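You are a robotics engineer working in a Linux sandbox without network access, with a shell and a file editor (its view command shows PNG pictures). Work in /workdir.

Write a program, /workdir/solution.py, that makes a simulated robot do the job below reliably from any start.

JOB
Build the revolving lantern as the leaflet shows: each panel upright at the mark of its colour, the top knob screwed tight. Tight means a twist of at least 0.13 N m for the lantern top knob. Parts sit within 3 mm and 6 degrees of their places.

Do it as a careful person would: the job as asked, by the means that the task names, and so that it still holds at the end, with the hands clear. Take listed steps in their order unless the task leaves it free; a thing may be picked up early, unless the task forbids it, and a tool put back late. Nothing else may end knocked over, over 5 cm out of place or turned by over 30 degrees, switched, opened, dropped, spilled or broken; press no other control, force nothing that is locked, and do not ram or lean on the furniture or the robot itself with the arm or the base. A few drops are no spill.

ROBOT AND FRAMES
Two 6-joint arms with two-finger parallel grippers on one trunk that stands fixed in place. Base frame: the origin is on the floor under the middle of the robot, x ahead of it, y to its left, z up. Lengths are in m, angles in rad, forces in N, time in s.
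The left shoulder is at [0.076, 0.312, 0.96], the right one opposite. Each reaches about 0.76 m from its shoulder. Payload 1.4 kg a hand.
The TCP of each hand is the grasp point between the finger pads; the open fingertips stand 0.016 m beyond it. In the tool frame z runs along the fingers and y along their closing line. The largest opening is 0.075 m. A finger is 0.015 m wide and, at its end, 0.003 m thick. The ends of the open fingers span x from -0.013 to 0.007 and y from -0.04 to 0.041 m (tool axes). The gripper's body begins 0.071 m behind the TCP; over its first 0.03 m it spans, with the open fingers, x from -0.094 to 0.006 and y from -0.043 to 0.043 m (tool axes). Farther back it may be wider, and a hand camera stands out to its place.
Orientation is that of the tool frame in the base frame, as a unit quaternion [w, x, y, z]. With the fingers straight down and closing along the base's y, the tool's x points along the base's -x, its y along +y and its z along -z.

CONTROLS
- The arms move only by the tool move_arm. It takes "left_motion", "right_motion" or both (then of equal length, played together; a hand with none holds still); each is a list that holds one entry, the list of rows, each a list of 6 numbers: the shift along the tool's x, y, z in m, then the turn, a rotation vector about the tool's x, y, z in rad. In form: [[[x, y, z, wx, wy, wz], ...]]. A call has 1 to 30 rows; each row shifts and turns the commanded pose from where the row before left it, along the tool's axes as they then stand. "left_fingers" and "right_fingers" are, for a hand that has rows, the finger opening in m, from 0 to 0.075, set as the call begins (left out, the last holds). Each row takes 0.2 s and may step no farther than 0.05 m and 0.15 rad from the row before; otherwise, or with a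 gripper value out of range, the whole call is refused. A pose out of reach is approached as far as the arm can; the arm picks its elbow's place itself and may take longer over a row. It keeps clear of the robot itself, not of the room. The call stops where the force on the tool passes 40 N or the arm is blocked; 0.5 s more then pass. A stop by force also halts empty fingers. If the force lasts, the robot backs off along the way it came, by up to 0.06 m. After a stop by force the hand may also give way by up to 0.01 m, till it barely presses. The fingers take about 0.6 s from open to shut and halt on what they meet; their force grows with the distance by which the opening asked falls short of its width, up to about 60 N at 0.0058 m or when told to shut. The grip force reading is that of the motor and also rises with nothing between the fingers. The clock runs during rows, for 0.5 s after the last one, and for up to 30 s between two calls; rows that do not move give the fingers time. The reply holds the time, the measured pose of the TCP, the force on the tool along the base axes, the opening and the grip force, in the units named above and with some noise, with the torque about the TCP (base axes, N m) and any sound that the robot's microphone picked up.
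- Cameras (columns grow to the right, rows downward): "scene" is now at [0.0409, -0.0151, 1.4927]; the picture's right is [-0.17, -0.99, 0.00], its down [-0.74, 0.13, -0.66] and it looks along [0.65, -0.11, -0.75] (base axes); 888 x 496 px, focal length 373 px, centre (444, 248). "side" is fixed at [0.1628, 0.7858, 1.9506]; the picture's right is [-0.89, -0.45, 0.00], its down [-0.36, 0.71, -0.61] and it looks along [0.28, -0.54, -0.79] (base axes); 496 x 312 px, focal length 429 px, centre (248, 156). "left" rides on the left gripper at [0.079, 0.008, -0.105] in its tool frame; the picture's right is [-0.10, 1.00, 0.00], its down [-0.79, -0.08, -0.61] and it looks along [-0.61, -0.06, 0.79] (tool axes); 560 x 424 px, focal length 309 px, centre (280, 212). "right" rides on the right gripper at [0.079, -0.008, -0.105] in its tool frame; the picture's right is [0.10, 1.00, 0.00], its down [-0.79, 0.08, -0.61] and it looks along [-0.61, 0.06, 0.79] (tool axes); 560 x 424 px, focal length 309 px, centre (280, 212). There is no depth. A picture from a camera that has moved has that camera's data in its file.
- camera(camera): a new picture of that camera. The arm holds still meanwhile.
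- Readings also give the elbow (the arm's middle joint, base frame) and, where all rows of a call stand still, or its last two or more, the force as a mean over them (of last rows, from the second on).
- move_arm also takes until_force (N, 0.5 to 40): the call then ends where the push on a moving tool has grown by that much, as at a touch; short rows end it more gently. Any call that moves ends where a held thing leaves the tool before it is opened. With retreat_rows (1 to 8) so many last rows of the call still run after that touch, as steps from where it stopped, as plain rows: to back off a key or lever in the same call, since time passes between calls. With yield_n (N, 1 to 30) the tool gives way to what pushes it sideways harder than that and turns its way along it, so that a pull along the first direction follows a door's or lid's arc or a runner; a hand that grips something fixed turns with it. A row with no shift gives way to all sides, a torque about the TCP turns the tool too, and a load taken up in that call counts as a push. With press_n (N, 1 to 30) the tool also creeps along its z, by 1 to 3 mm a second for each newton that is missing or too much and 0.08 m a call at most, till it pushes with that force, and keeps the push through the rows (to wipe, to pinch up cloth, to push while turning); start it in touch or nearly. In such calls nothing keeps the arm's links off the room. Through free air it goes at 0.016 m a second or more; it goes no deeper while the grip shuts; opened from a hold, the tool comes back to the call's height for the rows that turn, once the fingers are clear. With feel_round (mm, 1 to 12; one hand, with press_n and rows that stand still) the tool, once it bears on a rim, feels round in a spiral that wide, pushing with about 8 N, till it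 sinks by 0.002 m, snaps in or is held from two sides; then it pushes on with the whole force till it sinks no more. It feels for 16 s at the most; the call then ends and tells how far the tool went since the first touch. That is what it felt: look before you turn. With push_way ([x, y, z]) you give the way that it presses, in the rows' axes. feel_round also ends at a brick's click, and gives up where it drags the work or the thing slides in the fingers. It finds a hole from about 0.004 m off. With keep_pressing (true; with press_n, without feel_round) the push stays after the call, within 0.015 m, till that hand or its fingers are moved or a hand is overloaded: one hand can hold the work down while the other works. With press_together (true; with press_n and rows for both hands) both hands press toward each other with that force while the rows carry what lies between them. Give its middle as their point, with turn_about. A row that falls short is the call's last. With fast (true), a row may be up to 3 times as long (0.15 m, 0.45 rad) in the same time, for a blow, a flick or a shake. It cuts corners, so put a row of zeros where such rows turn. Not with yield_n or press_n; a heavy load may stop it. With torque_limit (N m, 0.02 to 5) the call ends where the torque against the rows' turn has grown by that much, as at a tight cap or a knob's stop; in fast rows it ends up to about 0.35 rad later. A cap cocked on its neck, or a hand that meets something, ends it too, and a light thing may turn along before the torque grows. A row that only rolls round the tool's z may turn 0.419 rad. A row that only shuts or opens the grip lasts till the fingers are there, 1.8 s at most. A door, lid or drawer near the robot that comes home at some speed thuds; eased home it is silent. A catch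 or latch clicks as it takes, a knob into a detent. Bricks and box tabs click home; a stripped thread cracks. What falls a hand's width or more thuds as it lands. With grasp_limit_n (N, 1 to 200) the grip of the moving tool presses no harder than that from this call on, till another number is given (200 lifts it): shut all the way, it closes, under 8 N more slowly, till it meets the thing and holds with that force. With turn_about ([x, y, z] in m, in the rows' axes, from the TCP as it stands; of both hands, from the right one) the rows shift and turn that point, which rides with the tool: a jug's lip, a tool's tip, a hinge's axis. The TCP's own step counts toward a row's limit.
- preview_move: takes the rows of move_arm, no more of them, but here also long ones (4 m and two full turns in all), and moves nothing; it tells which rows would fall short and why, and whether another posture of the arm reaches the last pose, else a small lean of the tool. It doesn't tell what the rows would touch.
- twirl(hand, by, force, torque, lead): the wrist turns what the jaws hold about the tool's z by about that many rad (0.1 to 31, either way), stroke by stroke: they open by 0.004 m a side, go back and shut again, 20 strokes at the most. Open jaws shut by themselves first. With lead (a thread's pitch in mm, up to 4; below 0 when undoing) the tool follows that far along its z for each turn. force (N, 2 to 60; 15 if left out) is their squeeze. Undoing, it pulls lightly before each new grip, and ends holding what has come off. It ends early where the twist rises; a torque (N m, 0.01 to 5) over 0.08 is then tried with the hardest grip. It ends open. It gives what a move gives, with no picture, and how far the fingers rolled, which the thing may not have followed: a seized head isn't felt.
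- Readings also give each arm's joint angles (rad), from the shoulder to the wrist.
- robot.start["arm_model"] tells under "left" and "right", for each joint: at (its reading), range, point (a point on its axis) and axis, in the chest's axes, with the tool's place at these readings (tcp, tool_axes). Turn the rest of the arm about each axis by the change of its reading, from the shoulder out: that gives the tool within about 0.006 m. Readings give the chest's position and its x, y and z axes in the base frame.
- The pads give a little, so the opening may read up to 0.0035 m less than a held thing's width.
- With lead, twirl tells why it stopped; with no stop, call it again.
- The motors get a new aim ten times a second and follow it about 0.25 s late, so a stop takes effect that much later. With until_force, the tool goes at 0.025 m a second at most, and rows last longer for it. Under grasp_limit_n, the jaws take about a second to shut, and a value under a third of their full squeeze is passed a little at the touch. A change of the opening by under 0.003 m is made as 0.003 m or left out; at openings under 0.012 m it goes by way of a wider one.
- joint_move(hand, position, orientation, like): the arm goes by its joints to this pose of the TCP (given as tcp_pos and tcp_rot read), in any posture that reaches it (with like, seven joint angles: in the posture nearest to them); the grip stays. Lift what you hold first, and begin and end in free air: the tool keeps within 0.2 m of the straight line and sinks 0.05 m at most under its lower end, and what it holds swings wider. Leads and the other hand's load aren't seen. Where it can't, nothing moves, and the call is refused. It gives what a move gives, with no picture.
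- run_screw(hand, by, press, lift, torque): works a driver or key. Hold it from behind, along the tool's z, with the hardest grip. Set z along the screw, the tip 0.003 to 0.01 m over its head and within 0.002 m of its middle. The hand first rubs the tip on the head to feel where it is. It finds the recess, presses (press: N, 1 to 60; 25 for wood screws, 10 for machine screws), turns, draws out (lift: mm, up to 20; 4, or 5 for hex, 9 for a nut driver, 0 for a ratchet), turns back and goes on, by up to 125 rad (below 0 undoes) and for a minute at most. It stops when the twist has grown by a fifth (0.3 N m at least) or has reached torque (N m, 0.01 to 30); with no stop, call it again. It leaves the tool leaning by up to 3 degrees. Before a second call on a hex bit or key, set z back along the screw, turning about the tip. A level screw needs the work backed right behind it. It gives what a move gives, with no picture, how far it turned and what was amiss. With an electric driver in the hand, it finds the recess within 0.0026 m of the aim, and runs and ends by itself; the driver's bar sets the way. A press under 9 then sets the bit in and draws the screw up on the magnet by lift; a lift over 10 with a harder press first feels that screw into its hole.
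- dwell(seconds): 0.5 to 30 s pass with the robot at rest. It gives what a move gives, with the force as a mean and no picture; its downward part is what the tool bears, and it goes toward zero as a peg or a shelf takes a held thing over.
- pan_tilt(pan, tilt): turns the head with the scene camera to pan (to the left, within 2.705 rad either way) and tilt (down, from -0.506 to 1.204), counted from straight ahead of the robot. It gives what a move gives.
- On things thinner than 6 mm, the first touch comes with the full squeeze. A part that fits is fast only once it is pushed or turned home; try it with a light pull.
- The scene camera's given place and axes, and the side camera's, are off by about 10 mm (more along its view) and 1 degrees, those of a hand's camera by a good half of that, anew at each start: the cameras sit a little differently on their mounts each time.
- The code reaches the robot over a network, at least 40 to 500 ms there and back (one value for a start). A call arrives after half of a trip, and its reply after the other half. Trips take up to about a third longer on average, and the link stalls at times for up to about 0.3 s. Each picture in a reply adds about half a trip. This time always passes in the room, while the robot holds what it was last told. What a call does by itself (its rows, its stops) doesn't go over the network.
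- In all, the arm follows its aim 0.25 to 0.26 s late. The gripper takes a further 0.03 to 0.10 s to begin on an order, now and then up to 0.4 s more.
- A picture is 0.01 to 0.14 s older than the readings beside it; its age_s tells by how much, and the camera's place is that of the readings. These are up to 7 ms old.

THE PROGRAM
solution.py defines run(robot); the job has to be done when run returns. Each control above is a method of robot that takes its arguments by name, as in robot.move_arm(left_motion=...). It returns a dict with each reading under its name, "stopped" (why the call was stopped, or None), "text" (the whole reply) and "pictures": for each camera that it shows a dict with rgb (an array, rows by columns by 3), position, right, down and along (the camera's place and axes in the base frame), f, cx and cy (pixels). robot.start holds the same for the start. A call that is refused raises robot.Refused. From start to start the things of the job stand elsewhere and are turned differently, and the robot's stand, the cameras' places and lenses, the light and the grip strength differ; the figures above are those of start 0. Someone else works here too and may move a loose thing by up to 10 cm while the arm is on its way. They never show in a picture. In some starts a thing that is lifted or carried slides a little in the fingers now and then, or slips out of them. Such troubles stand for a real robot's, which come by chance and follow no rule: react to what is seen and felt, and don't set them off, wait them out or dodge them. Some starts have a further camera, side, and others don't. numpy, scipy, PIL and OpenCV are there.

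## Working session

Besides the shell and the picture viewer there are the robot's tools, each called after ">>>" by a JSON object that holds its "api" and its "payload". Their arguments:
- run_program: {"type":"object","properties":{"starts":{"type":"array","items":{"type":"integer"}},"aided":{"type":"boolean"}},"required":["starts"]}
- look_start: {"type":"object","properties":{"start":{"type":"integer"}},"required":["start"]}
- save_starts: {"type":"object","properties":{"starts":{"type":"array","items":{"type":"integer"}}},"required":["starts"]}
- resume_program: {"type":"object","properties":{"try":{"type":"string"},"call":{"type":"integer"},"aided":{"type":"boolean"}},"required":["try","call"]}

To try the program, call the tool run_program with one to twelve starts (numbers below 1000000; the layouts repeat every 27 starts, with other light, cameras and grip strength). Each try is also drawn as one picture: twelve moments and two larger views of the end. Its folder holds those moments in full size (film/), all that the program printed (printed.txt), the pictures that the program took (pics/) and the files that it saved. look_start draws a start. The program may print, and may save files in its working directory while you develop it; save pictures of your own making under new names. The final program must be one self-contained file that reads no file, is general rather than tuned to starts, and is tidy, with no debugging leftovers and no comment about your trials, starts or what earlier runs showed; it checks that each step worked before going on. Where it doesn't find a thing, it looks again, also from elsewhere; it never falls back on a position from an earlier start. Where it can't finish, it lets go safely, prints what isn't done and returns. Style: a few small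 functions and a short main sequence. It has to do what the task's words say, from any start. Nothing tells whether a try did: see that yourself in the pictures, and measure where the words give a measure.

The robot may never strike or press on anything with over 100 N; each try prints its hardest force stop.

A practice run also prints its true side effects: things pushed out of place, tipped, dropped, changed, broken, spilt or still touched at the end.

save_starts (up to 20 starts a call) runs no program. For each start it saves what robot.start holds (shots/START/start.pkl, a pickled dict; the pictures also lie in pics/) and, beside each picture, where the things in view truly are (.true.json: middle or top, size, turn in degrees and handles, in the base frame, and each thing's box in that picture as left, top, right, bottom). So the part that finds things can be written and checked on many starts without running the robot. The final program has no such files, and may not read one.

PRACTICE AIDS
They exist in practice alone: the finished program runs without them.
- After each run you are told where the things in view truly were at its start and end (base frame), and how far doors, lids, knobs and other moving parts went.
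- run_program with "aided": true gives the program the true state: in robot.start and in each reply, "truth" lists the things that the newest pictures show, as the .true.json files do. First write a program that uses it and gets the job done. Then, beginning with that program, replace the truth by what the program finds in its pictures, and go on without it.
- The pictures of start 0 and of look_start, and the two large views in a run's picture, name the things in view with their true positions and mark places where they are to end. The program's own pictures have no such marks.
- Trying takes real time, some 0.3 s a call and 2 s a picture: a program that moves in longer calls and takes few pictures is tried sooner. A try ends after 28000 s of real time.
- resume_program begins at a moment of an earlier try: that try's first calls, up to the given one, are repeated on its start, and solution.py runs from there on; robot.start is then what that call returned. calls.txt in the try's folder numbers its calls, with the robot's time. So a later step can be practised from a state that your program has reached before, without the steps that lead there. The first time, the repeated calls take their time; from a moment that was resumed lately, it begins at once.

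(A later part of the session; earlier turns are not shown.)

```bash
cd /workdir; ls; wc -l src/*.py dev/*.py; cat /tmp/d1.txt | tail -40
```

```text
dev
old
pics
runs
shots
solution.py
src
start0
   109 src/p1_geometry.py
   140 src/p2_shapes.py
    71 src/p3_parts.py
   283 src/p4_vision.py
   214 src/p5_arm.py
   348 src/p6_cell.py
   342 src/p7_handling.py
   220 src/p8_job.py
    87 dev/ba.py
    43 dev/bafinger.py
    34 dev/dry.py
    10 dev/ed.py
    17 dev/go.py
    35 dev/harness.py
    39 dev/kin.py
    18 dev/kin0.py
    18 dev/kinerr.py
    29 dev/lib.py
    14 dev/mock.py
    33 dev/rb.py
    13 dev/sheet.py
    12 dev/spy.py
    19 dev/t_survey.py
    29 dev/tile.py
    30 dev/tints.py
    18 dev/truthworld.py
    10 dev/zoom.py
  2235 total
layout 5
   shift [-159.5   21.8   -0.2    0.     0.   -32. ] 0.01
   lantern [ 0.34 -0.04] -5
   regrasp roof left 50 50 lean 0 [0.36 0.5 ] True
   Trying again: the knob is out of reach.
   Trying again: the knob is out of reach.
   Trying again: the knob is out of reach.
   FAILED knob [0.706 0.007 0.753]
    40 s
layout 17
   regrasp knob right 5 5 lean 90 [ 0.36 -0.24] False
   regrasp knob right 35 35 lean 20 [ 0.33 -0.5 ] False
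   shift [  48.2 -150.7   -0.2    0.     0.    16. ] 0.01
   lantern [ 0.34 -0.04] -5
    24 s
layout 22
   regrasp knob right 5 5 lean 90 [ 0.33 -0.44] False
   regrasp knob right 50 20 lean 20 [ 0.36 -0.5 ] False
   shift [ 105.4 -218.    -0.2    0.     0.   -10. ] 0.045
   lantern [ 0.34 -0.04] -5
    41 s
```

```bash
cd /workdir; cat src/p1_geometry.py src/p2_shapes.py src/p3_parts.py
```

```text
import itertools
from collections import namedtuple

import cv2
import numpy as np
from scipy.optimize import least_squares
from scipy.sparse.csgraph import dijkstra
from scipy.spatial import ConvexHull, cKDTree
from scipy.spatial.transform import Rotation

MM = 0.001
DEG = np.pi / 180
UP = np.array([0.0, 0.0, 1.0])
TABLE = 0.74
SIDE = {"left": 1, "right": -1}


class Trouble(Exception):
    """A step did not work out."""


class Lost(Trouble):
    """A part is not where it should be, and has to be looked for."""

    def __init__(self, part, what):
        super().__init__(f"the {part.name} {what}")
        self.part = part


# ---------------------------------------------------------------- frames

def turn(vector):
    return Rotation.from_rotvec(np.reshape(vector, (-1, 3))).as_matrix().reshape(np.shape(vector) + (3,))


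def rx(a):
    return turn(np.multiply.outer(a, [1, 0, 0]))


def ry(a):
    return turn(np.multiply.outer(a, [0, 1, 0]))


def rz(a):
    return turn(np.multiply.outer(a, UP))


def frame(R=np.eye(3), p=(0, 0, 0)):
    """A 4 x 4 pose, or a stack of them."""
    T = np.zeros(np.broadcast_shapes(np.shape(R)[:-2], np.shape(p)[:-1]) + (4, 4))
    T[..., :3, :3], T[..., :3, 3], T[..., 3, 3] = R, p, 1
    return T


def inverse(T):
    return np.linalg.inv(T)


def apply(T, points):
    points = np.asarray(points)
    return points @ T[..., :3, :3].swapaxes(-1, -2) + (T[..., None, :3, 3] if points.ndim > 1 else T[..., :3, 3])


def shifted(T, by):
    return frame(T[..., :3, :3], T[..., :3, 3] + by)


def nudge(d):
    """The frame that a shift and a rotation vector lead to."""
    return frame(turn(d[..., 3:]), d[..., :3])


def gap(A, B):
    """The shift and the rotation vector from frame A to frame B, in A's axes."""
    D = inverse(A) @ B
    shift = D[..., :3, 3]
    return np.concatenate([shift, Rotation.from_matrix(D[..., :3, :3].reshape(-1, 3, 3)).as_rotvec().reshape(shift.shape)], -1)


def norm(v):
    return np.linalg.norm(v, axis=-1)


def unit(v):
    return v / (norm(v)[..., None] + 1e-12)


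def heading(v):
    return np.arctan2(v[..., 1], v[..., 0])


def wrap(a, period=2 * np.pi):
    return (a + period / 2) % period - period / 2


def lean(T):
    """How far the frame's z axis is from upright."""
    return np.arccos(np.clip(T[..., 2, 2], -1, 1))


def upright(T):
    """The frame turned the shortest way so that its z axis points up."""
    return frame(turn(unit(np.cross(T[:3, 2], UP)) * lean(T)) @ T[:3, :3], T[:3, 3])


def degrees(*span):
    return np.arange(*span) * DEG


# ---------------------------------------------------------------- shapes

MATERIALS = ["table", "red", "wood", "block", "brass", "white", "yellow", "green", "blue", "grey", "other"]
M = {name: i for i, name in enumerate(MATERIALS)}


def box(material, *levels, at=(0, 0)):
    """A convex stack of rectangles: levels are (z, half width, half depth) in mm."""
    return material, np.array([(at[0] + i * a, at[1] + j * b, z)
                               for z, a, b in levels for i in (-1, 1) for j in (-1, 1)]) * MM


def lathe(material, *levels, at=(0, 0), sides=24):
    """A convex stack of circles: levels are (z, radius) in mm."""
    angles = np.arange(sides) * 2 * np.pi / sides
    return material, np.array([(at[0] + 1.005 * r * np.cos(a), at[1] + 1.005 * r * np.sin(a), z)
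                               for z, r in levels for a in angles]) * MM


def patch(material, z, a, b, at=(0, 0)):
    """A flat mark or the mouth of a hole."""
    return box(material, (z, a, b), (z + 0.04, a, b), at=at)


def disc(z, r, at=(0, 0)):
    """The mouth of a round hole."""
    return lathe("other", (z, r), (z + 0.04, r), at=at)


def quarter(solid, k):
    return solid[0], solid[1] @ rz(k * np.pi / 2).T


def edge_points(hull, spacing):
    """Along each edge: points, the edge's way, its faces' normals, a flat mark's normal, the spacing, the sharpness."""
    flat = hull.max_bound - hull.min_bound < 0.5 * MM
    for i, neighbours in enumerate(hull.neighbors):
        for corner, j in enumerate(neighbours):
            m, n = hull.equations[i, :3], hull.equations[j, :3]
            a, b = hull.points[np.delete(hull.simplices[i], corner)]
            length = norm(b - a)
            if i < j and m @ n < 0.9999 and length > 0.3 * MM:
                count = max(1, round(length / spacing))
                for t in (np.arange(count) + 0.5) / count:
                    yield np.r_[a + t * (b - a), (b - a) / length, m, n, flat, length / count, m @ n < 0.7]


def skin_points(hulls, spacing):
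    """Points all over the hulls' faces, their corners first."""
    points = [hull.points[hull.vertices] for hull in hulls]
    for a, b, c in np.vstack([hull.points[hull.simplices] for hull in hulls]):
        steps = np.linspace(0, 1, int(2 * max(norm(b - a), norm(c - a), norm(c - b)) / spacing) + 2)
        points.append(np.array([a + u * (b - a) + v * (c - a) for u in steps for v in steps if u + v < 1.001]))
    points = np.vstack(points)
    return points[np.unique(np.round(points / spacing), axis=0, return_index=True)[1]]


class Shape:
    """Convex solids, with points on their edges for fitting and on their faces for keeping clear."""

    def __init__(self, solids, spacing=2.5 * MM, skin=5 * MM):
        hulls = [ConvexHull(points) for _, points in solids]
        faces = [np.unique(h.equations.round(7), axis=0) for h in hulls]
        most = max(map(len, faces))
        self.solids = solids
        self.planes = np.array([np.vstack([f] + [f[:1]] * (most - len(f))) for f in faces])
        self.material = np.array([M[name] for name, _ in solids])
        self.centres = np.array([(h.min_bound + h.max_bound) / 2 for h in hulls])
        self.radii = np.array([norm(h.points - c).max() for h, c in zip(hulls, self.centres)])
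        self.corners = np.vstack([points for _, points in solids])
        self.middle = (self.corners.min(0) + self.corners.max(0)) / 2
        self.skin = skin_points(hulls, skin)
        rows = np.array([row for hull in hulls for row in edge_points(hull, spacing)])
        self.points, self.tangents, self.sides = rows[:, :3], rows[:, 3:6], rows[:, 6:12].reshape(-1, 2, 3)
        self.flat, self.length = rows[:, 12:15], rows[:, 15]
        self.sharp = (rows[:, 16] > 0) & ~self.flat.any(1)

    def cast(self, origin, rays):
        """How far each unit ray goes till it meets the shape, and the material there."""
        to = self.centres - origin
        along = rays @ to.T
        i, k = np.nonzero((to ** 2).sum(1) - along ** 2 < self.radii ** 2)
        depth = np.full(along.shape, np.inf)
        rate = np.einsum("npk,nk->np", self.planes[k, :, :3], rays[i]) + 1e-12
        t = -(self.planes @ np.r_[origin, 1])[k] / rate
        enter, leave = np.where(rate < 0, t, -np.inf).max(1), np.where(rate > 0, t, np.inf).min(1)
        depth[i, k] = np.where((enter < leave) & (enter > 0), enter, np.inf)
        return depth.min(1), self.material[depth.argmin(1)]


class Body:
    """A shape at a place. It moves with its parent, if it has one."""

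    def __init__(self, name, shape, local=np.eye(4), parent=None):
        self.name, self.shape, self.local, self.parent, self.children = name, shape, local, None, []
        self.attach(parent)
        self.local = local

    @property
    def pose(self):
        return self.parent.pose @ self.local if self.parent else self.local

    @pose.setter
    def pose(self, T):
        self.local = inverse(self.parent.pose) @ T if self.parent else T

    @property
    def middle(self):
        return apply(self.pose, self.shape.middle)

    def attach(self, parent):
        T = self.pose
        if self.parent:
            self.parent.children.remove(self)
        if parent:
            parent.children.append(self)
        self.parent, self.pose = parent, T

    def family(self):
        return [self] + [body for child in self.children for body in child.family()]

    def cast(self, origin, rays):
        T = self.pose
        return self.shape.cast((origin - T[:3, 3]) @ T[:3, :3], rays @ T[:3, :3])


def cast(bodies, origin, rays):
    """Per ray: the distance to the nearest body, its material and its number (-1 for none)."""
    depth, material, owner = np.full(len(rays), np.inf), np.full(len(rays), M["other"]), np.full(len(rays), -1)
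    for number, body in enumerate(bodies):
        d, m = body.cast(origin, rays)
        nearer = d < depth
        depth[nearer], material[nearer], owner[nearer] = d[nearer], m[nearer], number
    return depth, material, owner


def skin(bodies):
    return np.vstack([apply(body.pose, body.shape.skin) for body in bodies] + [np.zeros((0, 3))])


# ---------------------------------------------------------------- the kit and the arm (mm; z = 0 at a part's foot)

MARKS = {"yellow": 0, "green": 1, "blue": 2, "red": 3}


def base_shape():
    solids = [box("red", (0, 76, 76), (22, 76, 76)), disc(22, 16, (0, -26)),
              lathe("brass", (22, 2.9), (178, 2.9), (179.5, 1.8)), lathe("brass", (106.6, 6.9), (109.8, 6.9))]
    for colour, k in MARKS.items():
        flats = (patch("other", 22, 5.3, 5.3, (56, 56)), patch("white", 22, 5.9, 30.1, (68, 0)),
                 patch(colour, 22.1, 3.9, 28.1, (68, 0)))
        solids += [quarter(flat, k) for flat in flats]
    return Shape(solids, 4 * MM, 4 * MM)


def roof_shape():
    holes = (patch("other", 9, 5.6, 5.6, (56, 56)), patch("other", 9, 16, 16, (28, 28)))
    return Shape([box("red", (0, 73, 73), (9, 73, 73)), lathe("red", (9, 11.9), (24, 11.9)), disc(24, 3.6)]
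                 + [quarter(hole, k) for hole in holes for k in range(4)], 4 * MM)


def post_shape():
    rail = "wood", np.vstack([box("wood", (19, 3.1, 3.1), (129, 3.1, 3.1), at=(5.9, 5.9))[1],
                              box("wood", (15, 2.9, 2.9), (133, 2.9, 2.9), at=(6.1, 6.1))[1]])
    core = box("wood", (0, 3.3, 3.3), (2.5, 4.95, 4.95), (145.5, 4.95, 4.95), (148, 3.3, 3.3))
    return Shape([core] + [quarter(rail, k) for k in range(4)], skin=4 * MM)


def panel_shape(colour):
    faces = [box(colour, (6.3, 44.2, 0.02), (112.7, 44.2, 0.02), at=(0, side * 2.07)) for side in (-1, 1)]
    return Shape([box("wood", (0, 50.5, 2.05), (119, 50.5, 2.05))] + faces, 3 * MM)


def finger_shape(side):
    a, b, c = (6.08, 2.36, 16), (5.35, -0.1, 16), (-4.87, -0.1, 16.2)
    d, e, f = (7.0, 6.77, -12.32), (-14.6, -0.2, 5.4), (7.0, 0.3, -12.32)
    root = [(7.95, 20.69, -48), (-60.48, 2.38, -48), (7.95, 3, -48)]
    return Shape([("grey", np.array(points) * [1, side, 1] * MM) for points in ([a, b, c, d, e, f], [d, e, f] + root)],
                 1 * MM, 4 * MM)


def palm_shape(side):
    camera = box("grey", (-11, 11, 12), (11, 11, 12))[1] @ ry(38 * DEG)
    return Shape([box("grey", (-101, 50, 44), (-70, 50, 44), at=(-44, 0)),
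                  box("grey", (-70, 48, 30), (-56, 48, 30), at=(-42, 0)),
                  lathe("grey", (-200, 36), (-101, 32), at=(-44, 0), sides=8),
                  box("grey", (-121, 42, 5), (-109, 42, 5), at=(28, 6 * side)),
                  ("grey", camera + np.array([91, 9 * side, -121]) * MM)], 20 * MM, 8 * MM)


def link_shape(material, length, half_width):
    return Shape([box(material, (-40, half_width, half_width), (length + 40, half_width, half_width))], 0.1, 18 * MM)


SHAPES = {
    "base": base_shape(), "roof": roof_shape(), "post": post_shape(),
    "light": Shape([lathe("white", (0, 15), (17, 15)), lathe("brass", (17, 2), (22, 3.6), (31, 0.6))], 2 * MM, 4 * MM),
    "drum": Shape([lathe("white", (0, 40), (52, 40)), lathe("wood", (52, 7.9), (68, 7.9))], 3 * MM),
    "knob": Shape([lathe("brass", (0, 11), (2, 12.6), (15.7, 12.6), (20.5, 6.6)),
                   lathe("brass", (20.5, 6.6), (24.7, 7.7), (33, 0.8))], 1.5 * MM, 3 * MM),
    "stand": Shape([box("block", (0, 100, 40), (24, 100, 40))], 5 * MM, 6 * MM),
    "rack": Shape([box("block", (0, 65, 100), (26, 65, 100))], 5 * MM, 6 * MM),
    "leaflet": Shape([("white", np.vstack([box("white", (0, 1.5, 210))[1], box("white", (260, 1.5, 210), at=(158, 0))[1]]))],
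                     10 * MM, 10 * MM),
    **{colour: panel_shape(colour) for colour in [*MARKS, "other"]},
}
FINGERS = {side: finger_shape(side) for side in (1, -1)}
KNUCKLE = Shape([box("grey", (-70, 48, 12), (-48, 48, 12), at=(-41, 0))], 20 * MM, 8 * MM)
LINKS = [link_shape("white", 264, 40), link_shape("white", 252, 36), link_shape("grey", 70, 48)]
```

```bash
cd /workdir; cat src/p5_arm.py
```

```text
# ---------------------------------------------------------------- an arm

# Joints: swing, shoulder, elbow, wrist pitch, wrist swing, roll.
LOWEST = np.array([-2.2, -1.2, 0.42, -1.535, -1.535, -2.059])
HIGHEST = np.array([2.2, 2.05, 2.7, 1.535, 1.535, 2.059])
MOST_TRIM = np.repeat([0.015, 0.03], 3)
FOREARM, CRANK = np.hypot(0.245, 0.06), np.arctan2(0.06, 0.245)


def chain(root, q):
    """The frames of the upper arm, the forearm, the wrist and the tool at these joint angles."""
    swing, shoulder, elbow, pitch, side, roll = np.moveaxis(q, -1, 0)
    upper = frame(rz(swing), root) @ frame(ry(shoulder), (0.02, 0, 0))
    fore = upper @ frame(ry(elbow - CRANK), (0, 0, 0.264))
    wrist = fore @ frame(ry(pitch + CRANK), (0, 0, FOREARM))
    return upper, fore, wrist, wrist @ frame(rx(-side) @ rz(roll), (0, 0, 0.074)) @ frame(p=(0.044, 0, 0.1663))


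def joints(root, T):
    """The joint angles for these poses of the tool. Out of reach, the elbow is straight."""
    centre = apply(T, np.array([-0.044, 0, -0.1663])) - root
    swing = heading(centre)
    R = rz(-swing) @ T[..., :3, :3]
    pitch = np.arctan2(R[..., 0, 2], R[..., 2, 2]) % (2 * np.pi)
    out, high = norm(centre[..., :2]) - 0.02 - 0.074 * np.sin(pitch), centre[..., 2] - 0.074 * np.cos(pitch)
    bend = np.arccos(np.clip((out ** 2 + high ** 2 - 0.264 ** 2 - FOREARM ** 2) / (2 * 0.264 * FOREARM), -1, 1))
    shoulder = np.arctan2(out, high) - np.arctan2(FOREARM * np.sin(bend), 0.264 + FOREARM * np.cos(bend))
    return np.stack([swing, shoulder, bend + CRANK, pitch - shoulder - bend - CRANK,
                     np.arcsin(np.clip(R[..., 1, 2], -1, 1)), np.arctan2(R[..., 1, 0], R[..., 1, 1])], -1)


def rows_through(start, poses, step):
    """The rows that lead the commanded pose from start through the poses in straight lines."""
    rows = []
    for pose in poses:
        d = gap(start, pose)
        count = int(max(norm(d[:3]) / step, norm(d[3:]) / min(4 * step, 0.14))) + 1
        rows += [[*map(float, turn(-d[3:] * i / count) @ d[:3] / count), *map(float, d[3:] / count)]
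                 for i in range(count)]
        start = pose
    return rows


class Arm:
    """One arm. Its poses are true ones: the readings are put right by the joints' offsets."""

    def __init__(self, robot, name):
        self.robot, self.name, self.root = robot, name, np.array([0.06, 0.3 * SIDE[name], 0.96])
        self.offsets, self.trim = np.zeros(6), np.zeros(6)
        self.parking = np.array([SIDE[name], -0.15, 1.75, 1.42, 0, 0])
        self.hand = Body("hand", palm_shape(SIDE[name]))
        self.fingers = [Body("finger", FINGERS[side], parent=self.hand) for side in (1, -1)]
        self.knuckles = [Body("knuckle", KNUCKLE, parent=self.hand) for _ in (1, -1)]
        self.links = [Body("link", shape) for shape in LINKS]
        self.held, self.held_width, self.random = None, 0, np.random.default_rng(0)
        self.note(robot.start)
        self.aim = self.reading
        self.mount = inverse(self.reading) @ camera_pose(robot.start["pictures"][name])

    @property
    def pose(self):
        return self.hand.pose

    def bodies(self):
        return self.hand.family() + self.links

    def note(self, reply):
        """Take in the readings of a reply."""
        swing, shoulder, _, elbow, pitch, side, roll = reply[f"{self.name}_joint angles"]
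        s = SIDE[self.name]
        T = chain(self.root, np.array([-s * swing, shoulder, elbow, pitch, s * (side - np.pi / 2), -s * roll]))[-1]
        self.width = reply[f"{self.name}_gripper_width"]
        self.stand_at(frame(T[:3, :3], reply[f"{self.name}_tcp_pos"]))

    def stand_at(self, reading):
        self.reading, self.q = reading, joints(self.root, reading) + self.offsets
        for body, T in zip(self.links + [self.hand], chain(self.root, self.q)):
            body.pose = T
        self.spread_fingers(self.width)

    def spread_fingers(self, width):
        for finger, knuckle, side in zip(self.fingers, self.knuckles, (1, -1)):
            finger.local = frame(p=(0, side * width / 2, 0))
            knuckle.local = frame(p=(0, side * (width / 2 + 0.012), 0))

    def leeway(self, T):
        """How far the joints are from their limits at these poses; below zero is out of reach."""
        q = joints(self.root, T) - self.offsets
        return np.minimum(q - LOWEST, HIGHEST - q).min(-1)

    def clearance(self, q, obstacles, limit, slack=0.0, loaded=True):
        """How near the arm, with its load or without, comes to the obstacles, the table and the trunk, per row of angles.

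        The fingers count as so much farther off as slack tells.
        """
        frames, nearest = chain(self.root, q), np.full(len(q), limit)
        riders = self.hand.family() if loaded else [self.hand, *self.fingers, *self.knuckles]
        riders = [(body, frames[-1] @ inverse(self.pose) @ body.pose) for body in riders]
        for body, T in riders + list(zip(self.links[1:], frames[1:])):
            corners, shape, bonus = apply(T, body.shape.corners), body.shape, slack * (body in self.fingers)
            trunk = np.maximum(corners[..., 0] - 0.14, corners[..., 2] - 0.9)
            nearest = np.minimum(nearest, np.minimum(corners[..., 2] - TABLE, trunk).min(1) + bonus)
            reach = norm(shape.corners - shape.middle).max() + limit
            near = np.isfinite(obstacles.query(apply(T, shape.middle), distance_upper_bound=reach)[0]) & (nearest > 0)
            if near.any():
                distance = obstacles.query(apply(T[near], shape.skin), distance_upper_bound=limit)[0].min(1)
                nearest[near] = np.minimum(nearest[near], distance + bonus)
        return nearest

    def skin_at(self, T):
        """Points on the arm and what it holds, if the tool were at this pose."""
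        now = self.reading
        self.stand_at(chain(self.root, joints(self.root, T) - self.offsets)[-1])
        points = skin(self.bodies())
        self.stand_at(now)
        return points

    def between(self, a, b, step):
        """Joint angles from a to b, so close that no part of the hand goes much over step from one to the next."""
        ends = chain(self.root, np.array([a, b]))[-1]
        d = gap(*ends)
        return np.linspace(a, b, int(max(norm(d[:3]), 0.2 * norm(d[3:]), 0.15 * np.abs(b - a).max()) / step) + 2)

    def route(self, goal, obstacles, margin):
        """A short chain of joint angles from here to the goal pose that keeps clear of the obstacles, or None."""
        ends, random = np.array([self.q, joints(self.root, goal)]), self.random
        room = self.clearance(ends, obstacles, margin)
        spread = random.uniform(0.05, 0.5, (300, 1)) * [0.6, 1, 1, 1, 0.5, 0.7]
        nodes = ends[0] + random.uniform(-0.3, 1.3, (300, 1)).clip(0, 1) * (ends[1] - ends[0])
        nodes += spread * (random.normal(size=(300, 6)) - [0, 0.8, 0, 0, 0, 0])
        nodes = nodes[(np.minimum(nodes - LOWEST, HIGHEST - nodes) > 0.07).all(1)]

        def free(a, b):
            q = self.between(a, b, 0.012)
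            places = chain(self.root, np.vstack([ends, q]))[-1][:, :3, 3]
            allowed = (0.8 * room + 0.15 * norm(places[2:, None] - places[:2])).min(1)
            return (self.clearance(q, obstacles, margin) >= np.minimum(allowed, margin * 0.99)).all()

        if free(*ends):
            return list(ends)
        nodes = np.vstack([ends, nodes[self.clearance(nodes, obstacles, margin) >= margin][:90]])
        cost, checked = norm((nodes[:, None] - nodes) * [4, 4, 3, 2, 2, 1]) + 0.3, set()
        for _ in range(400):
            length, before = dijkstra(cost, indices=1, return_predecessors=True)
            if not np.isfinite(length[0]):
                break
            path = [0]
            while path[-1] != 1:
                path.append(before[path[-1]])
            for i, j in zip(path, path[1:]):
                if (i, j) not in checked and not free(nodes[i], nodes[j]):
                    cost[i, j] = cost[j, i] = 0
                    break
                checked.add((i, j))
            else:
                return list(nodes[path])
        return None

    def follow(self, poses, step=0.03, fingers=None, rest=0, **options):
        """Lead the tool through the poses. Raises Trouble if it is stopped or loses what it holds."""
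        aims = chain(self.root, joints(self.root, np.array(poses)) - self.offsets)[-1]
        aims = frame(turn(self.trim[3:]) @ aims[:, :3, :3], aims[:, :3, 3] + self.trim[:3])
        rows = rows_through(self.aim, aims, step) + [[0.0] * 6] * rest
        if fingers is not None:
            options[f"{self.name}_fingers"] = float(np.clip(fingers, 0, 0.075))
        for first in range(0, len(rows), 30):
            reply = self.robot.move_arm(**{f"{self.name}_motion": [rows[first:first + 30]]}, **options)
            self.note(reply)
            lost = self.held and self.width < self.held_width - 2 * MM
            if lost or reply["stopped"] or "short" in reply["text"]:
                print([line for line in reply["text"].split("\n") if "short" in line or "stop" in line])  # dev
                self.aim, self.trim = self.reading, np.zeros(6)
                if lost:
                    raise Lost(self.give(), "has slipped out of the fingers")
                raise Trouble(f"the {self.name} arm stopped: {reply['stopped'] or 'out of reach'}")
        self.aim = aims[-1]

    def pass_through(self, route, **options):
        """Follow a chain of joint angles."""
        q = np.vstack([self.between(a, b, 0.04)[1:] for a, b in zip(route, route[1:])])
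        self.trim = np.zeros(6)
        self.follow(chain(self.root, q)[-1], 0.045, **options)

    def line(self, T, step=0.015, **options):
        """Go to the pose in a straight line."""
        self.follow([T], step, **options)

    def settle(self, T, within=1 * MM, way=-UP, tries=4):
        """Ease up to the pose along this way, and again, making up for what the soft joints lag, till it is near."""
        for n in range(tries):
            self.follow([shifted(T, -0.009 * way), T], 0.004)
            lever = self.held.pose[:3, 3] - self.pose[:3, 3] if self.held else np.zeros(3)
            miss = np.r_[T[:3, 3] - self.pose[:3, 3], self.pose[:3, :3] @ gap(self.pose, T)[3:]]
            tip = miss[:3] + np.cross(miss[3:], lever)
            near = norm(tip * [1, 1, 0.6]) < within
            self.trim = np.clip(self.trim + miss * (0.3 if near else 0.9 / (1 + 0.5 * n)), -MOST_TRIM, MOST_TRIM)
            if near:
                return

    def set_fingers(self, width, force=200):
        reply = self.robot.move_arm(**{f"{self.name}_motion": [[[0.0] * 6]],
                                       f"{self.name}_fingers": float(np.clip(width, 0, 0.075))}, grasp_limit_n=force)
        self.note(reply)

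    def take(self, part):
        part.attach(self.hand)
        self.held, self.held_width = part, self.width

    def give(self, parent=None):
        """Note that what was held is held no more."""
        part, self.held = self.held, None
        if part:
            part.attach(parent)
        return part
```

```bash
cd /workdir; cat src/p6_cell.py
```

```text
# ---------------------------------------------------------------- the workplace

STANDING, LYING = np.eye(3)[None], rz(degrees(0, 360, 30)) @ ry(-np.pi / 2)
TURNS = {"base": rz(degrees(0, 90, 10)), "stand": rz(degrees(0, 180, 10)), "rack": rz(degrees(0, 180, 10)),
         "leaflet": rz(degrees(-20, 21, 10)), "roof": rz(degrees(0, 90, 10)), "drum": STANDING, "light": STANDING,
         "knob": np.vstack([LYING, STANDING])}
HOLDERS = ("base", "stand", "rack")
TABLE_TOP = np.array([[0.2, -0.62], [0.98, 0.62]])
WIDE, NEAR = (40, 20, 10, 5, 2.5, 2), (14, 7, 3.5, 2, 2)
LOOSE = {"post": (0.2, 0.2, 0.2, 0.7, 0.7, 0.7), "panel": (0.5, 0.5, 0.2, 2, 0.2, 0.5)}


def kind(part):
    return "panel" if part.name in MARKS else part.name.split()[0]


def rattle(block):
    """The plays of the parts that stand loosely in a block."""
    return [Play([part], part.pose, LOOSE[kind(part)]) for part in block.children if block.name != "base"]


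def unhidden(eyes, points, hiders):
    """Per eye, which share of the points it sees past the hiders."""
    return np.array([(cast(hiders, eye, unit(points - eye))[0] > norm(points - eye)).mean() for eye in eyes])


class Cell:
    """The robot and what it knows of the things on the table."""

    def __init__(self, robot):
        self.robot, self.arms = robot, [Arm(robot, name) for name in SIDE]
        self.things, self.homes, self.lost, self.tints, self.head_error = {}, {}, [], {}, np.eye(4)
        self.random, self.table_edge = np.random.default_rng(0), TABLE_TOP[0, 0]

    def world(self):
        return list(dict.fromkeys([*self.things.values(), *(body for arm in self.arms for body in arm.bodies())]))

    def loose(self):
        """The things that rest on the table itself."""
        return [body for body in self.things.values() if not body.parent and body.name != "leaflet"]

    def apart_from(self, body):
        return [other for other in self.things.values() if other not in body.family()]

    def obstacles(self, arm, *more):
        """All that the arm has to keep clear of; the other arm gets a wide berth."""
        own, other = arm.bodies(), self.other_arm(arm)
        berth = skin([other.hand, *other.links[1:]]) + 0.018 * np.vstack([np.eye(3), -np.eye(3)])[:, None]
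        return cKDTree(np.vstack([skin([body for body in self.world() if body not in own]), *berth, *more]))

    def other_arm(self, arm):
        return self.arms[arm is self.arms[0]]

    def nearest_arm(self, body):
        return min(self.arms, key=lambda arm: norm(arm.root - body.middle))

    def view(self, arm=None):
        """A new picture from the arm's camera, or from the head's."""
        name = arm.name if arm else "scene"
        picture = self.robot.camera(camera=name)["pictures"][name]
        pose = arm.pose @ arm.mount if arm else self.head_error @ camera_pose(picture)
        view = View(picture, pose, self.tints.get(name))
        self.tints[name] = view.table_tint
        return view

    def travel(self, arm, goal, margin=0.015, **options):
        route = arm.route(goal, self.obstacles(arm), margin)
        if route is None:
            raise Trouble(f"the {arm.name} arm finds no free way")
        arm.pass_through(route, **options)

    def make_room(self, arm=None):
        """Park the arms, but for this one."""
        for other in self.random.permutation(self.arms):
            if other is not arm and np.abs(other.q - other.parking).max() > 0.15:
                self.travel(other, chain(other.root, other.parking)[-1], 0.025)

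    def vantages(self, arm, point, near, far, margin, *more):
        """Poses of the tool, clear of things, from which its camera sees the point."""
        uniform, count = self.random.uniform, 12000
        ways = unit(self.random.normal(size=(count, 3)) * [1, 1, 0] + UP * uniform(0.3, 2, (count, 1)))
        R = rz(heading(ways)) @ ry(np.pi + np.arccos(ways[:, 2])) @ rz(uniform(-np.pi, np.pi, count)) @ ry(0.39)
        T = frame(R, point + ways * uniform(near, far, (count, 1)) - R @ arm.mount[:3, 3])
        T = T[(arm.leeway(T) > 0.1) & (norm(T[:, :2, 3] - arm.root[:2]) > 0.2) & (T[:, 0, 3] > 0.18)]
        obstacles, free = self.obstacles(arm, *more), T[:0]
        for batch in np.array_split(T, len(T) // 150 + 1):
            if len(batch) and len(free) < 25:
                free = np.vstack([free, batch[arm.clearance(joints(arm.root, batch), obstacles, margin) >= margin]])
        return free

    def refit(self, view, body, spread=(15, 15, 1.5, 0.5, 0.5, 15), reaches=WIDE[1:]):
        """Fit a thing on the table to the view. The match, or None if it is not about where it was."""
        before = [(part, part.local) for part in body.family()]
        match = fit([view], [on_table(body, spread)], self.world(), reaches)
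        if rattle(body):
            match = fit([view], [on_table(body, (3, 3, 1.5, 0.5, 0.5, 3)), *rattle(body)], self.world(), (12, 6, 3, 2))
        self.share = match.share(*body.family())  # dev
        if match.share(*body.family()) > (0.3 if body.name == "knob" else 0.5) and match.count(*body.family()) > 12:
            return match
        for part, local in before:
            part.local = local
        return None

    def search(self, view, body, reach):
        """Put a thing where the view shows it best, within this reach of where it was. True if it fits there."""
        before = body.pose
        turns = np.vstack([TURNS.get(body.name, LYING), LYING[:12 * (body.name in ("light", "drum"))]])
        if body.name in HOLDERS:
            turns = rz(heading(before[:3, 0]) + degrees(-40, 41, 10))
        corners = np.clip(body.middle[:2] + [[-reach], [reach]], *TABLE_TOP)
        if search(view, body, self.world(), turns, *corners) < 0.3:
            body.pose = before
        return body.pose is not before


# ---------------------------------------------------------------- finding things

def tell_panels(cell, view, rack):
    scores = []
    for panel in rack.children:
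        others = [body for body in cell.world() + rack.family() if body is not panel]
        scores.append({colour: view.agreement([Body(colour, SHAPES[colour], panel.pose)], others, [colour])[0]
                       for colour in MARKS})
    order = max(itertools.permutations(MARKS), key=lambda order: sum(s[c] for s, c in zip(scores, order)))
    for panel, colour in zip(rack.children, order):
        panel.name, panel.shape = colour, SHAPES[colour]


def tell_marks(cell, view, base):
    """Turn the base's model by quarters till its marks have the colours that the picture shows."""
    others = [body for body in cell.world() if body is not base]
    base.pose = max(base.pose @ frame(rz(degrees(0, 360, 90))), key=lambda T: view.agreement(
        [Body("base", base.shape, T)], others, ["yellow", "green", "blue"])[0])


def discover(cell, view):
    """Find what is not yet known of the kit, anywhere on the table; a block is found with the parts in it."""
    for name in [name for name in TURNS if name not in cell.things]:
        body = Body(name, SHAPES[name])
        for k in range(4):
            if name == "stand":
                Body(f"post {k + 1}", SHAPES["post"], frame(p=((k - 1.5) * 48 * MM, 0, 10 * MM)), body)
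            if name == "rack":
                Body("panel", SHAPES["other"], frame(p=(0, (k - 1.5) * 50 * MM, 6 * MM)), body)
        if search(view, body, cell.world() + body.children, TURNS[name], *TABLE_TOP) > 0.3:
            if name == "rack":
                tell_panels(cell, view, body)
            if name == "base":
                tell_marks(cell, view, body)
            cell.things.update({part.name: part for part in body.family()})


def find_table_edge(view):
    """How far ahead the table begins."""
    x, y = np.mgrid[0.1:0.5:0.002, -0.4:0.4:0.01]
    table = view.read(view.looks, np.dstack([x, y, 0 * x + TABLE]), M["table"]) > 0.5
    table = cv2.morphologyEx(table.astype(np.uint8), cv2.MORPH_OPEN, np.ones((7, 1)))
    return np.median(x[table.argmax(0), 0]) + 0.012


def close_views(cell, body, elevation=0.8):
    """Pictures of a thing from close by, taken with a free hand, each from another side."""
    arms = sorted((arm for arm in cell.arms if not arm.held), key=lambda arm: norm(arm.root - body.middle))
    for attempt, arm in enumerate([arms[0], arms[0], arms[-1]]):
        cell.make_room(arm)
        poses = cell.vantages(arm, body.middle, 0.22 + 0.04 * attempt, 0.36 + 0.06 * attempt, 0.04)
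        if len(poses):
            eyes = (poses @ arm.mount)[:, :3, 3]
            cost = np.abs(unit(eyes - body.middle)[:, 2] - elevation) + norm(eyes - body.middle)
            cost += (-0.1 if attempt else 0.1) * norm(joints(arm.root, poses) - arm.q)
            cost -= 3 * unhidden(eyes, apply(body.pose, body.shape.corners[::3]), cell.apart_from(body))
            cell.travel(arm, poses[cost.argmin()], 0.03, fingers=0.075, rest=1)
            yield cell.view(arm)


def wide_views(cell):
    """Pictures of the whole table: from the head, and then from each free hand, high up."""
    cell.make_room()
    yield cell.view()
    for arm, y in itertools.product(cell.arms, (0.3, -0.05)):
        poses = cell.vantages(arm, np.array([0.52, y * SIDE[arm.name], TABLE]), 0.4, 0.55, 0.05)
        poses = poses[poses[:, 2, 3] > TABLE + 0.23]
        if len(poses) and not arm.held:
            cell.make_room(arm)
            cell.travel(arm, poses[(poses @ arm.mount)[:, 2, 2].argmin()], 0.04, fingers=0.075, rest=1)
            yield cell.view(arm)


def inspect(cell, body):
    """Find a thing round where it was, from close by. True if it is found."""
    for view in close_views(cell, body):
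        before = body.pose
        found = cell.search(view, body, 0.12) and cell.refit(view, body) or cell.refit(view, body)
        print(" inspect", body.name, bool(found), round(cell.share, 2), show(gap(before, body.pose)))  # dev
        debug(cell, view, f"inspect {body.name}")  # dev
        if found:
            body.pose = resting(body.shape, body.pose[:3, :3], body.middle)
            return True
        body.pose = before
    return False


def find_again(cell, body):
    """Find a thing that may have moved: round where it was, else anywhere on the table."""
    if not (inspect(cell, body) or any(cell.search(view, body, 1.5) and inspect(cell, body) for view in wide_views(cell))):
        raise Trouble(f"the {body.name} is nowhere to be seen")


def look_over(cell):
    """See from the head whether all is where it was, and have a close look at what is not."""
    cell.make_room()
    view, moved = cell.view(), []
    for body in cell.loose():
        before = body.pose
        match = fit([view], [on_table(body, (3, 3, 1, 0.3, 0.3, 2))], cell.world(), (5, 3, 2))
        shift, body.pose = norm(body.pose[:3, 3] - before[:3, 3]), before
        if match.count(*body.family()) > 4 and (match.share(*body.family()) < 0.3 or shift > 0.015):
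            moved.append(body)
        print(f" [{body.name} {match.share(*body.family()):.2f}/{match.count(*body.family()):.0f} {shift * 1e3:.0f}]", end="")  # dev
    print()  # dev
    debug(cell, view, "look over")  # dev
    for body in moved:
        find_again(cell, body)


# ---------------------------------------------------------------- getting ready

def solve_calibration(cell, shots, mounts):
    """The base's pose, and per arm the joints' offsets and the camera's shift, that make all pictures agree."""
    hands, angles, seen, weights = map(np.array, zip(*shots))
    roots, guess = np.array([arm.root for arm in cell.arms]), cell.things["base"].pose

    def unpack(x):
        base = frame(rz(heading(guess[:3, 0]) + x[-1]), [*guess[:2, 3] + x[-3:-1], TABLE])
        return base, *x[:-3].reshape(2, 2, 6)

    def misses(x):
        base, offsets, shifts = unpack(x)
        placed = np.array([mount for mount, _ in mounts]) @ nudge(shifts)
        cameras = chain(roots[hands], angles + offsets[hands])[-1] @ placed[hands]
        return np.concatenate([np.ravel(offsets / [0.01, 0.02, 0.02, 0.03, 0.02, 0.07]),
                               *(weight @ shift for (_, weight), shift in zip(mounts, shifts)),
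                               np.einsum("nij,nj->ni", weights, gap(cameras @ seen, base)).ravel()])

    result = least_squares(misses, np.zeros(27), loss="soft_l1", f_scale=2, x_scale=0.01)
    return np.abs(result.fun).max(), *unpack(result.x)


def whitener(information, floor):
    """The matrix that turns a miss into standard deviations; floor (mm, degrees) is what a fit can't do better than."""
    covariance = 0.25 * np.linalg.inv(information + np.eye(6)) + np.diag(np.repeat(np.multiply(floor, [MM, DEG]), 3) ** 2)
    return np.linalg.cholesky(np.linalg.inv(covariance)).T


def find_mount(arm, view):
    """Where the camera truly sits on the hand, by the fingers in its picture, and how well that is known."""
    play = Play([view], view.pose, (4, 4, 9, 0.4, 0.4, 0.4))
    match = fit([view], [play], arm.bodies(), (30, 15, 8, 4, 2.5), fixed=arm.fingers)
    prior = np.diag((play.spread * np.repeat([MM, DEG], 3)) ** -2)
    return inverse(arm.pose) @ view.pose, whitener(match.information + prior / 4, (0.3, 0.02))


def varied(arm, poses, count):
    """So many of the poses, as unlike each other as can be, in an order that keeps the way short."""
    q = joints(arm.root, poses) * [2, 2, 2, 1, 1, 0.6]
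    chosen, tour = [np.argmin(norm(joints(arm.root, poses) - arm.q))], []
    while len(chosen) < count:
        chosen.append(np.argmax(norm(q[:, None] - q[chosen]).min(1)))
    while chosen:
        tour.append(chosen.pop(np.argmin(norm(q[chosen] - q[tour[-1]])) if tour else 0))
    return poses[tour]


def calibrate(cell):
    """Look at the base from several sides with each hand, to learn how the readings differ from the truth."""
    base, shots = cell.things["base"], []
    mounts = [(arm.mount, np.eye(6) * 100) for arm in cell.arms]
    for k, arm in enumerate(cell.arms):
        cell.make_room(arm)
        for n, pose in enumerate(varied(arm, cell.vantages(arm, base.pose[:3, 3] + 0.04 * UP, 0.26, 0.44, 0.055), 5)):
            cell.travel(arm, pose, 0.045, fingers=0.075, rest=1)
            view, before = cell.view(arm), base.middle
            if n == 0:
                mounts[k] = find_mount(arm, view)
                arm.mount = mounts[k][0]
            match = cell.refit(view, base, (25, 25, 25, 4, 4, 5), WIDE)
            debug(cell, view, "calibrate")  # dev
            if not match or norm(base.middle - before) > 0.045:
                raise Trouble("the base is not to be seen where it was")
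            to_middle = np.kron(np.eye(2), base.pose[:3, :3])
            to_middle[:3, 3:] = np.cross(base.pose[:3, :3].T, base.middle - base.pose[:3, 3]).T
            weight = whitener(to_middle.T @ match.information @ to_middle, (1, 0.15))
            shots.append((k, arm.q - arm.offsets, inverse(view.pose) @ base.pose, weight))
            worst, pose, offsets, shifts = solve_calibration(cell, shots, mounts)
            if worst > 7:
                raise Trouble("the pictures of the base contradict each other")
            base.pose = pose
            for one, offset, shift, (mount, _) in zip(cell.arms, offsets, shifts, mounts):
                one.offsets, one.mount = offset, mount @ nudge(shift)
                one.stand_at(one.reading)
    print("calibration", worst.round(1), [(arm.offsets / DEG).round(1) for arm in cell.arms], base.pose[:3, 3], heading(base.pose[:3, 0]) / DEG)  # dev


def calibrate_head(cell, bodies):
    """Learn how the head's camera truly sits, by bodies whose places are known."""
    cell.make_room()
    view = cell.view()
    before = view.pose
    for _ in range(2):
        fit([view], [Play([view], view.pose, (10, 10, 15, 1, 1, 1))], cell.world(), WIDE[1:], fixed=bodies)
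    cell.head_error = view.pose @ inverse(before) @ cell.head_error
    print("head", show(gap(before, view.pose)))  # dev
    return view


def raise_arms(cell):
    """Swing the arms up and aside, and turn the head to the table."""
    for arm in cell.arms:
        raised = np.minimum(arm.q + [0, -0.2, 0, 0.05, 0, 0], HIGHEST - 0.06)
        arm.pass_through([arm.q, raised, arm.parking])
    cell.robot.pan_tilt(pan=0, tilt=1.0)


def discover_all(cell, names):
    """Look the table over, from more and more places, till these things are found."""
    for view in wide_views(cell):
        discover(cell, view)
        debug(cell, view, "survey")  # dev
        if names <= cell.things.keys():
            return
    raise Trouble(f"not to be seen: {', '.join(names - cell.things.keys())}")


def survey(cell):
    """Find the kit, and calibrate the arms and the cameras by it."""
    cell.things = {}
    discover_all(cell, {"base"})
    calibrate(cell)
    calibrate_head(cell, [cell.things["base"]])
    cell.things = {"base": cell.things["base"]}
    discover_all(cell, TURNS.keys() - {"leaflet"})
    for body in cell.loose()[1:]:
        find_again(cell, body)
    cell.homes = {body: (body.parent, body.local) for body in cell.things.values()}
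    view = calibrate_head(cell, [body for body in cell.things.values() if body.name != "leaflet"])
    cell.table_edge = find_table_edge(view)
```

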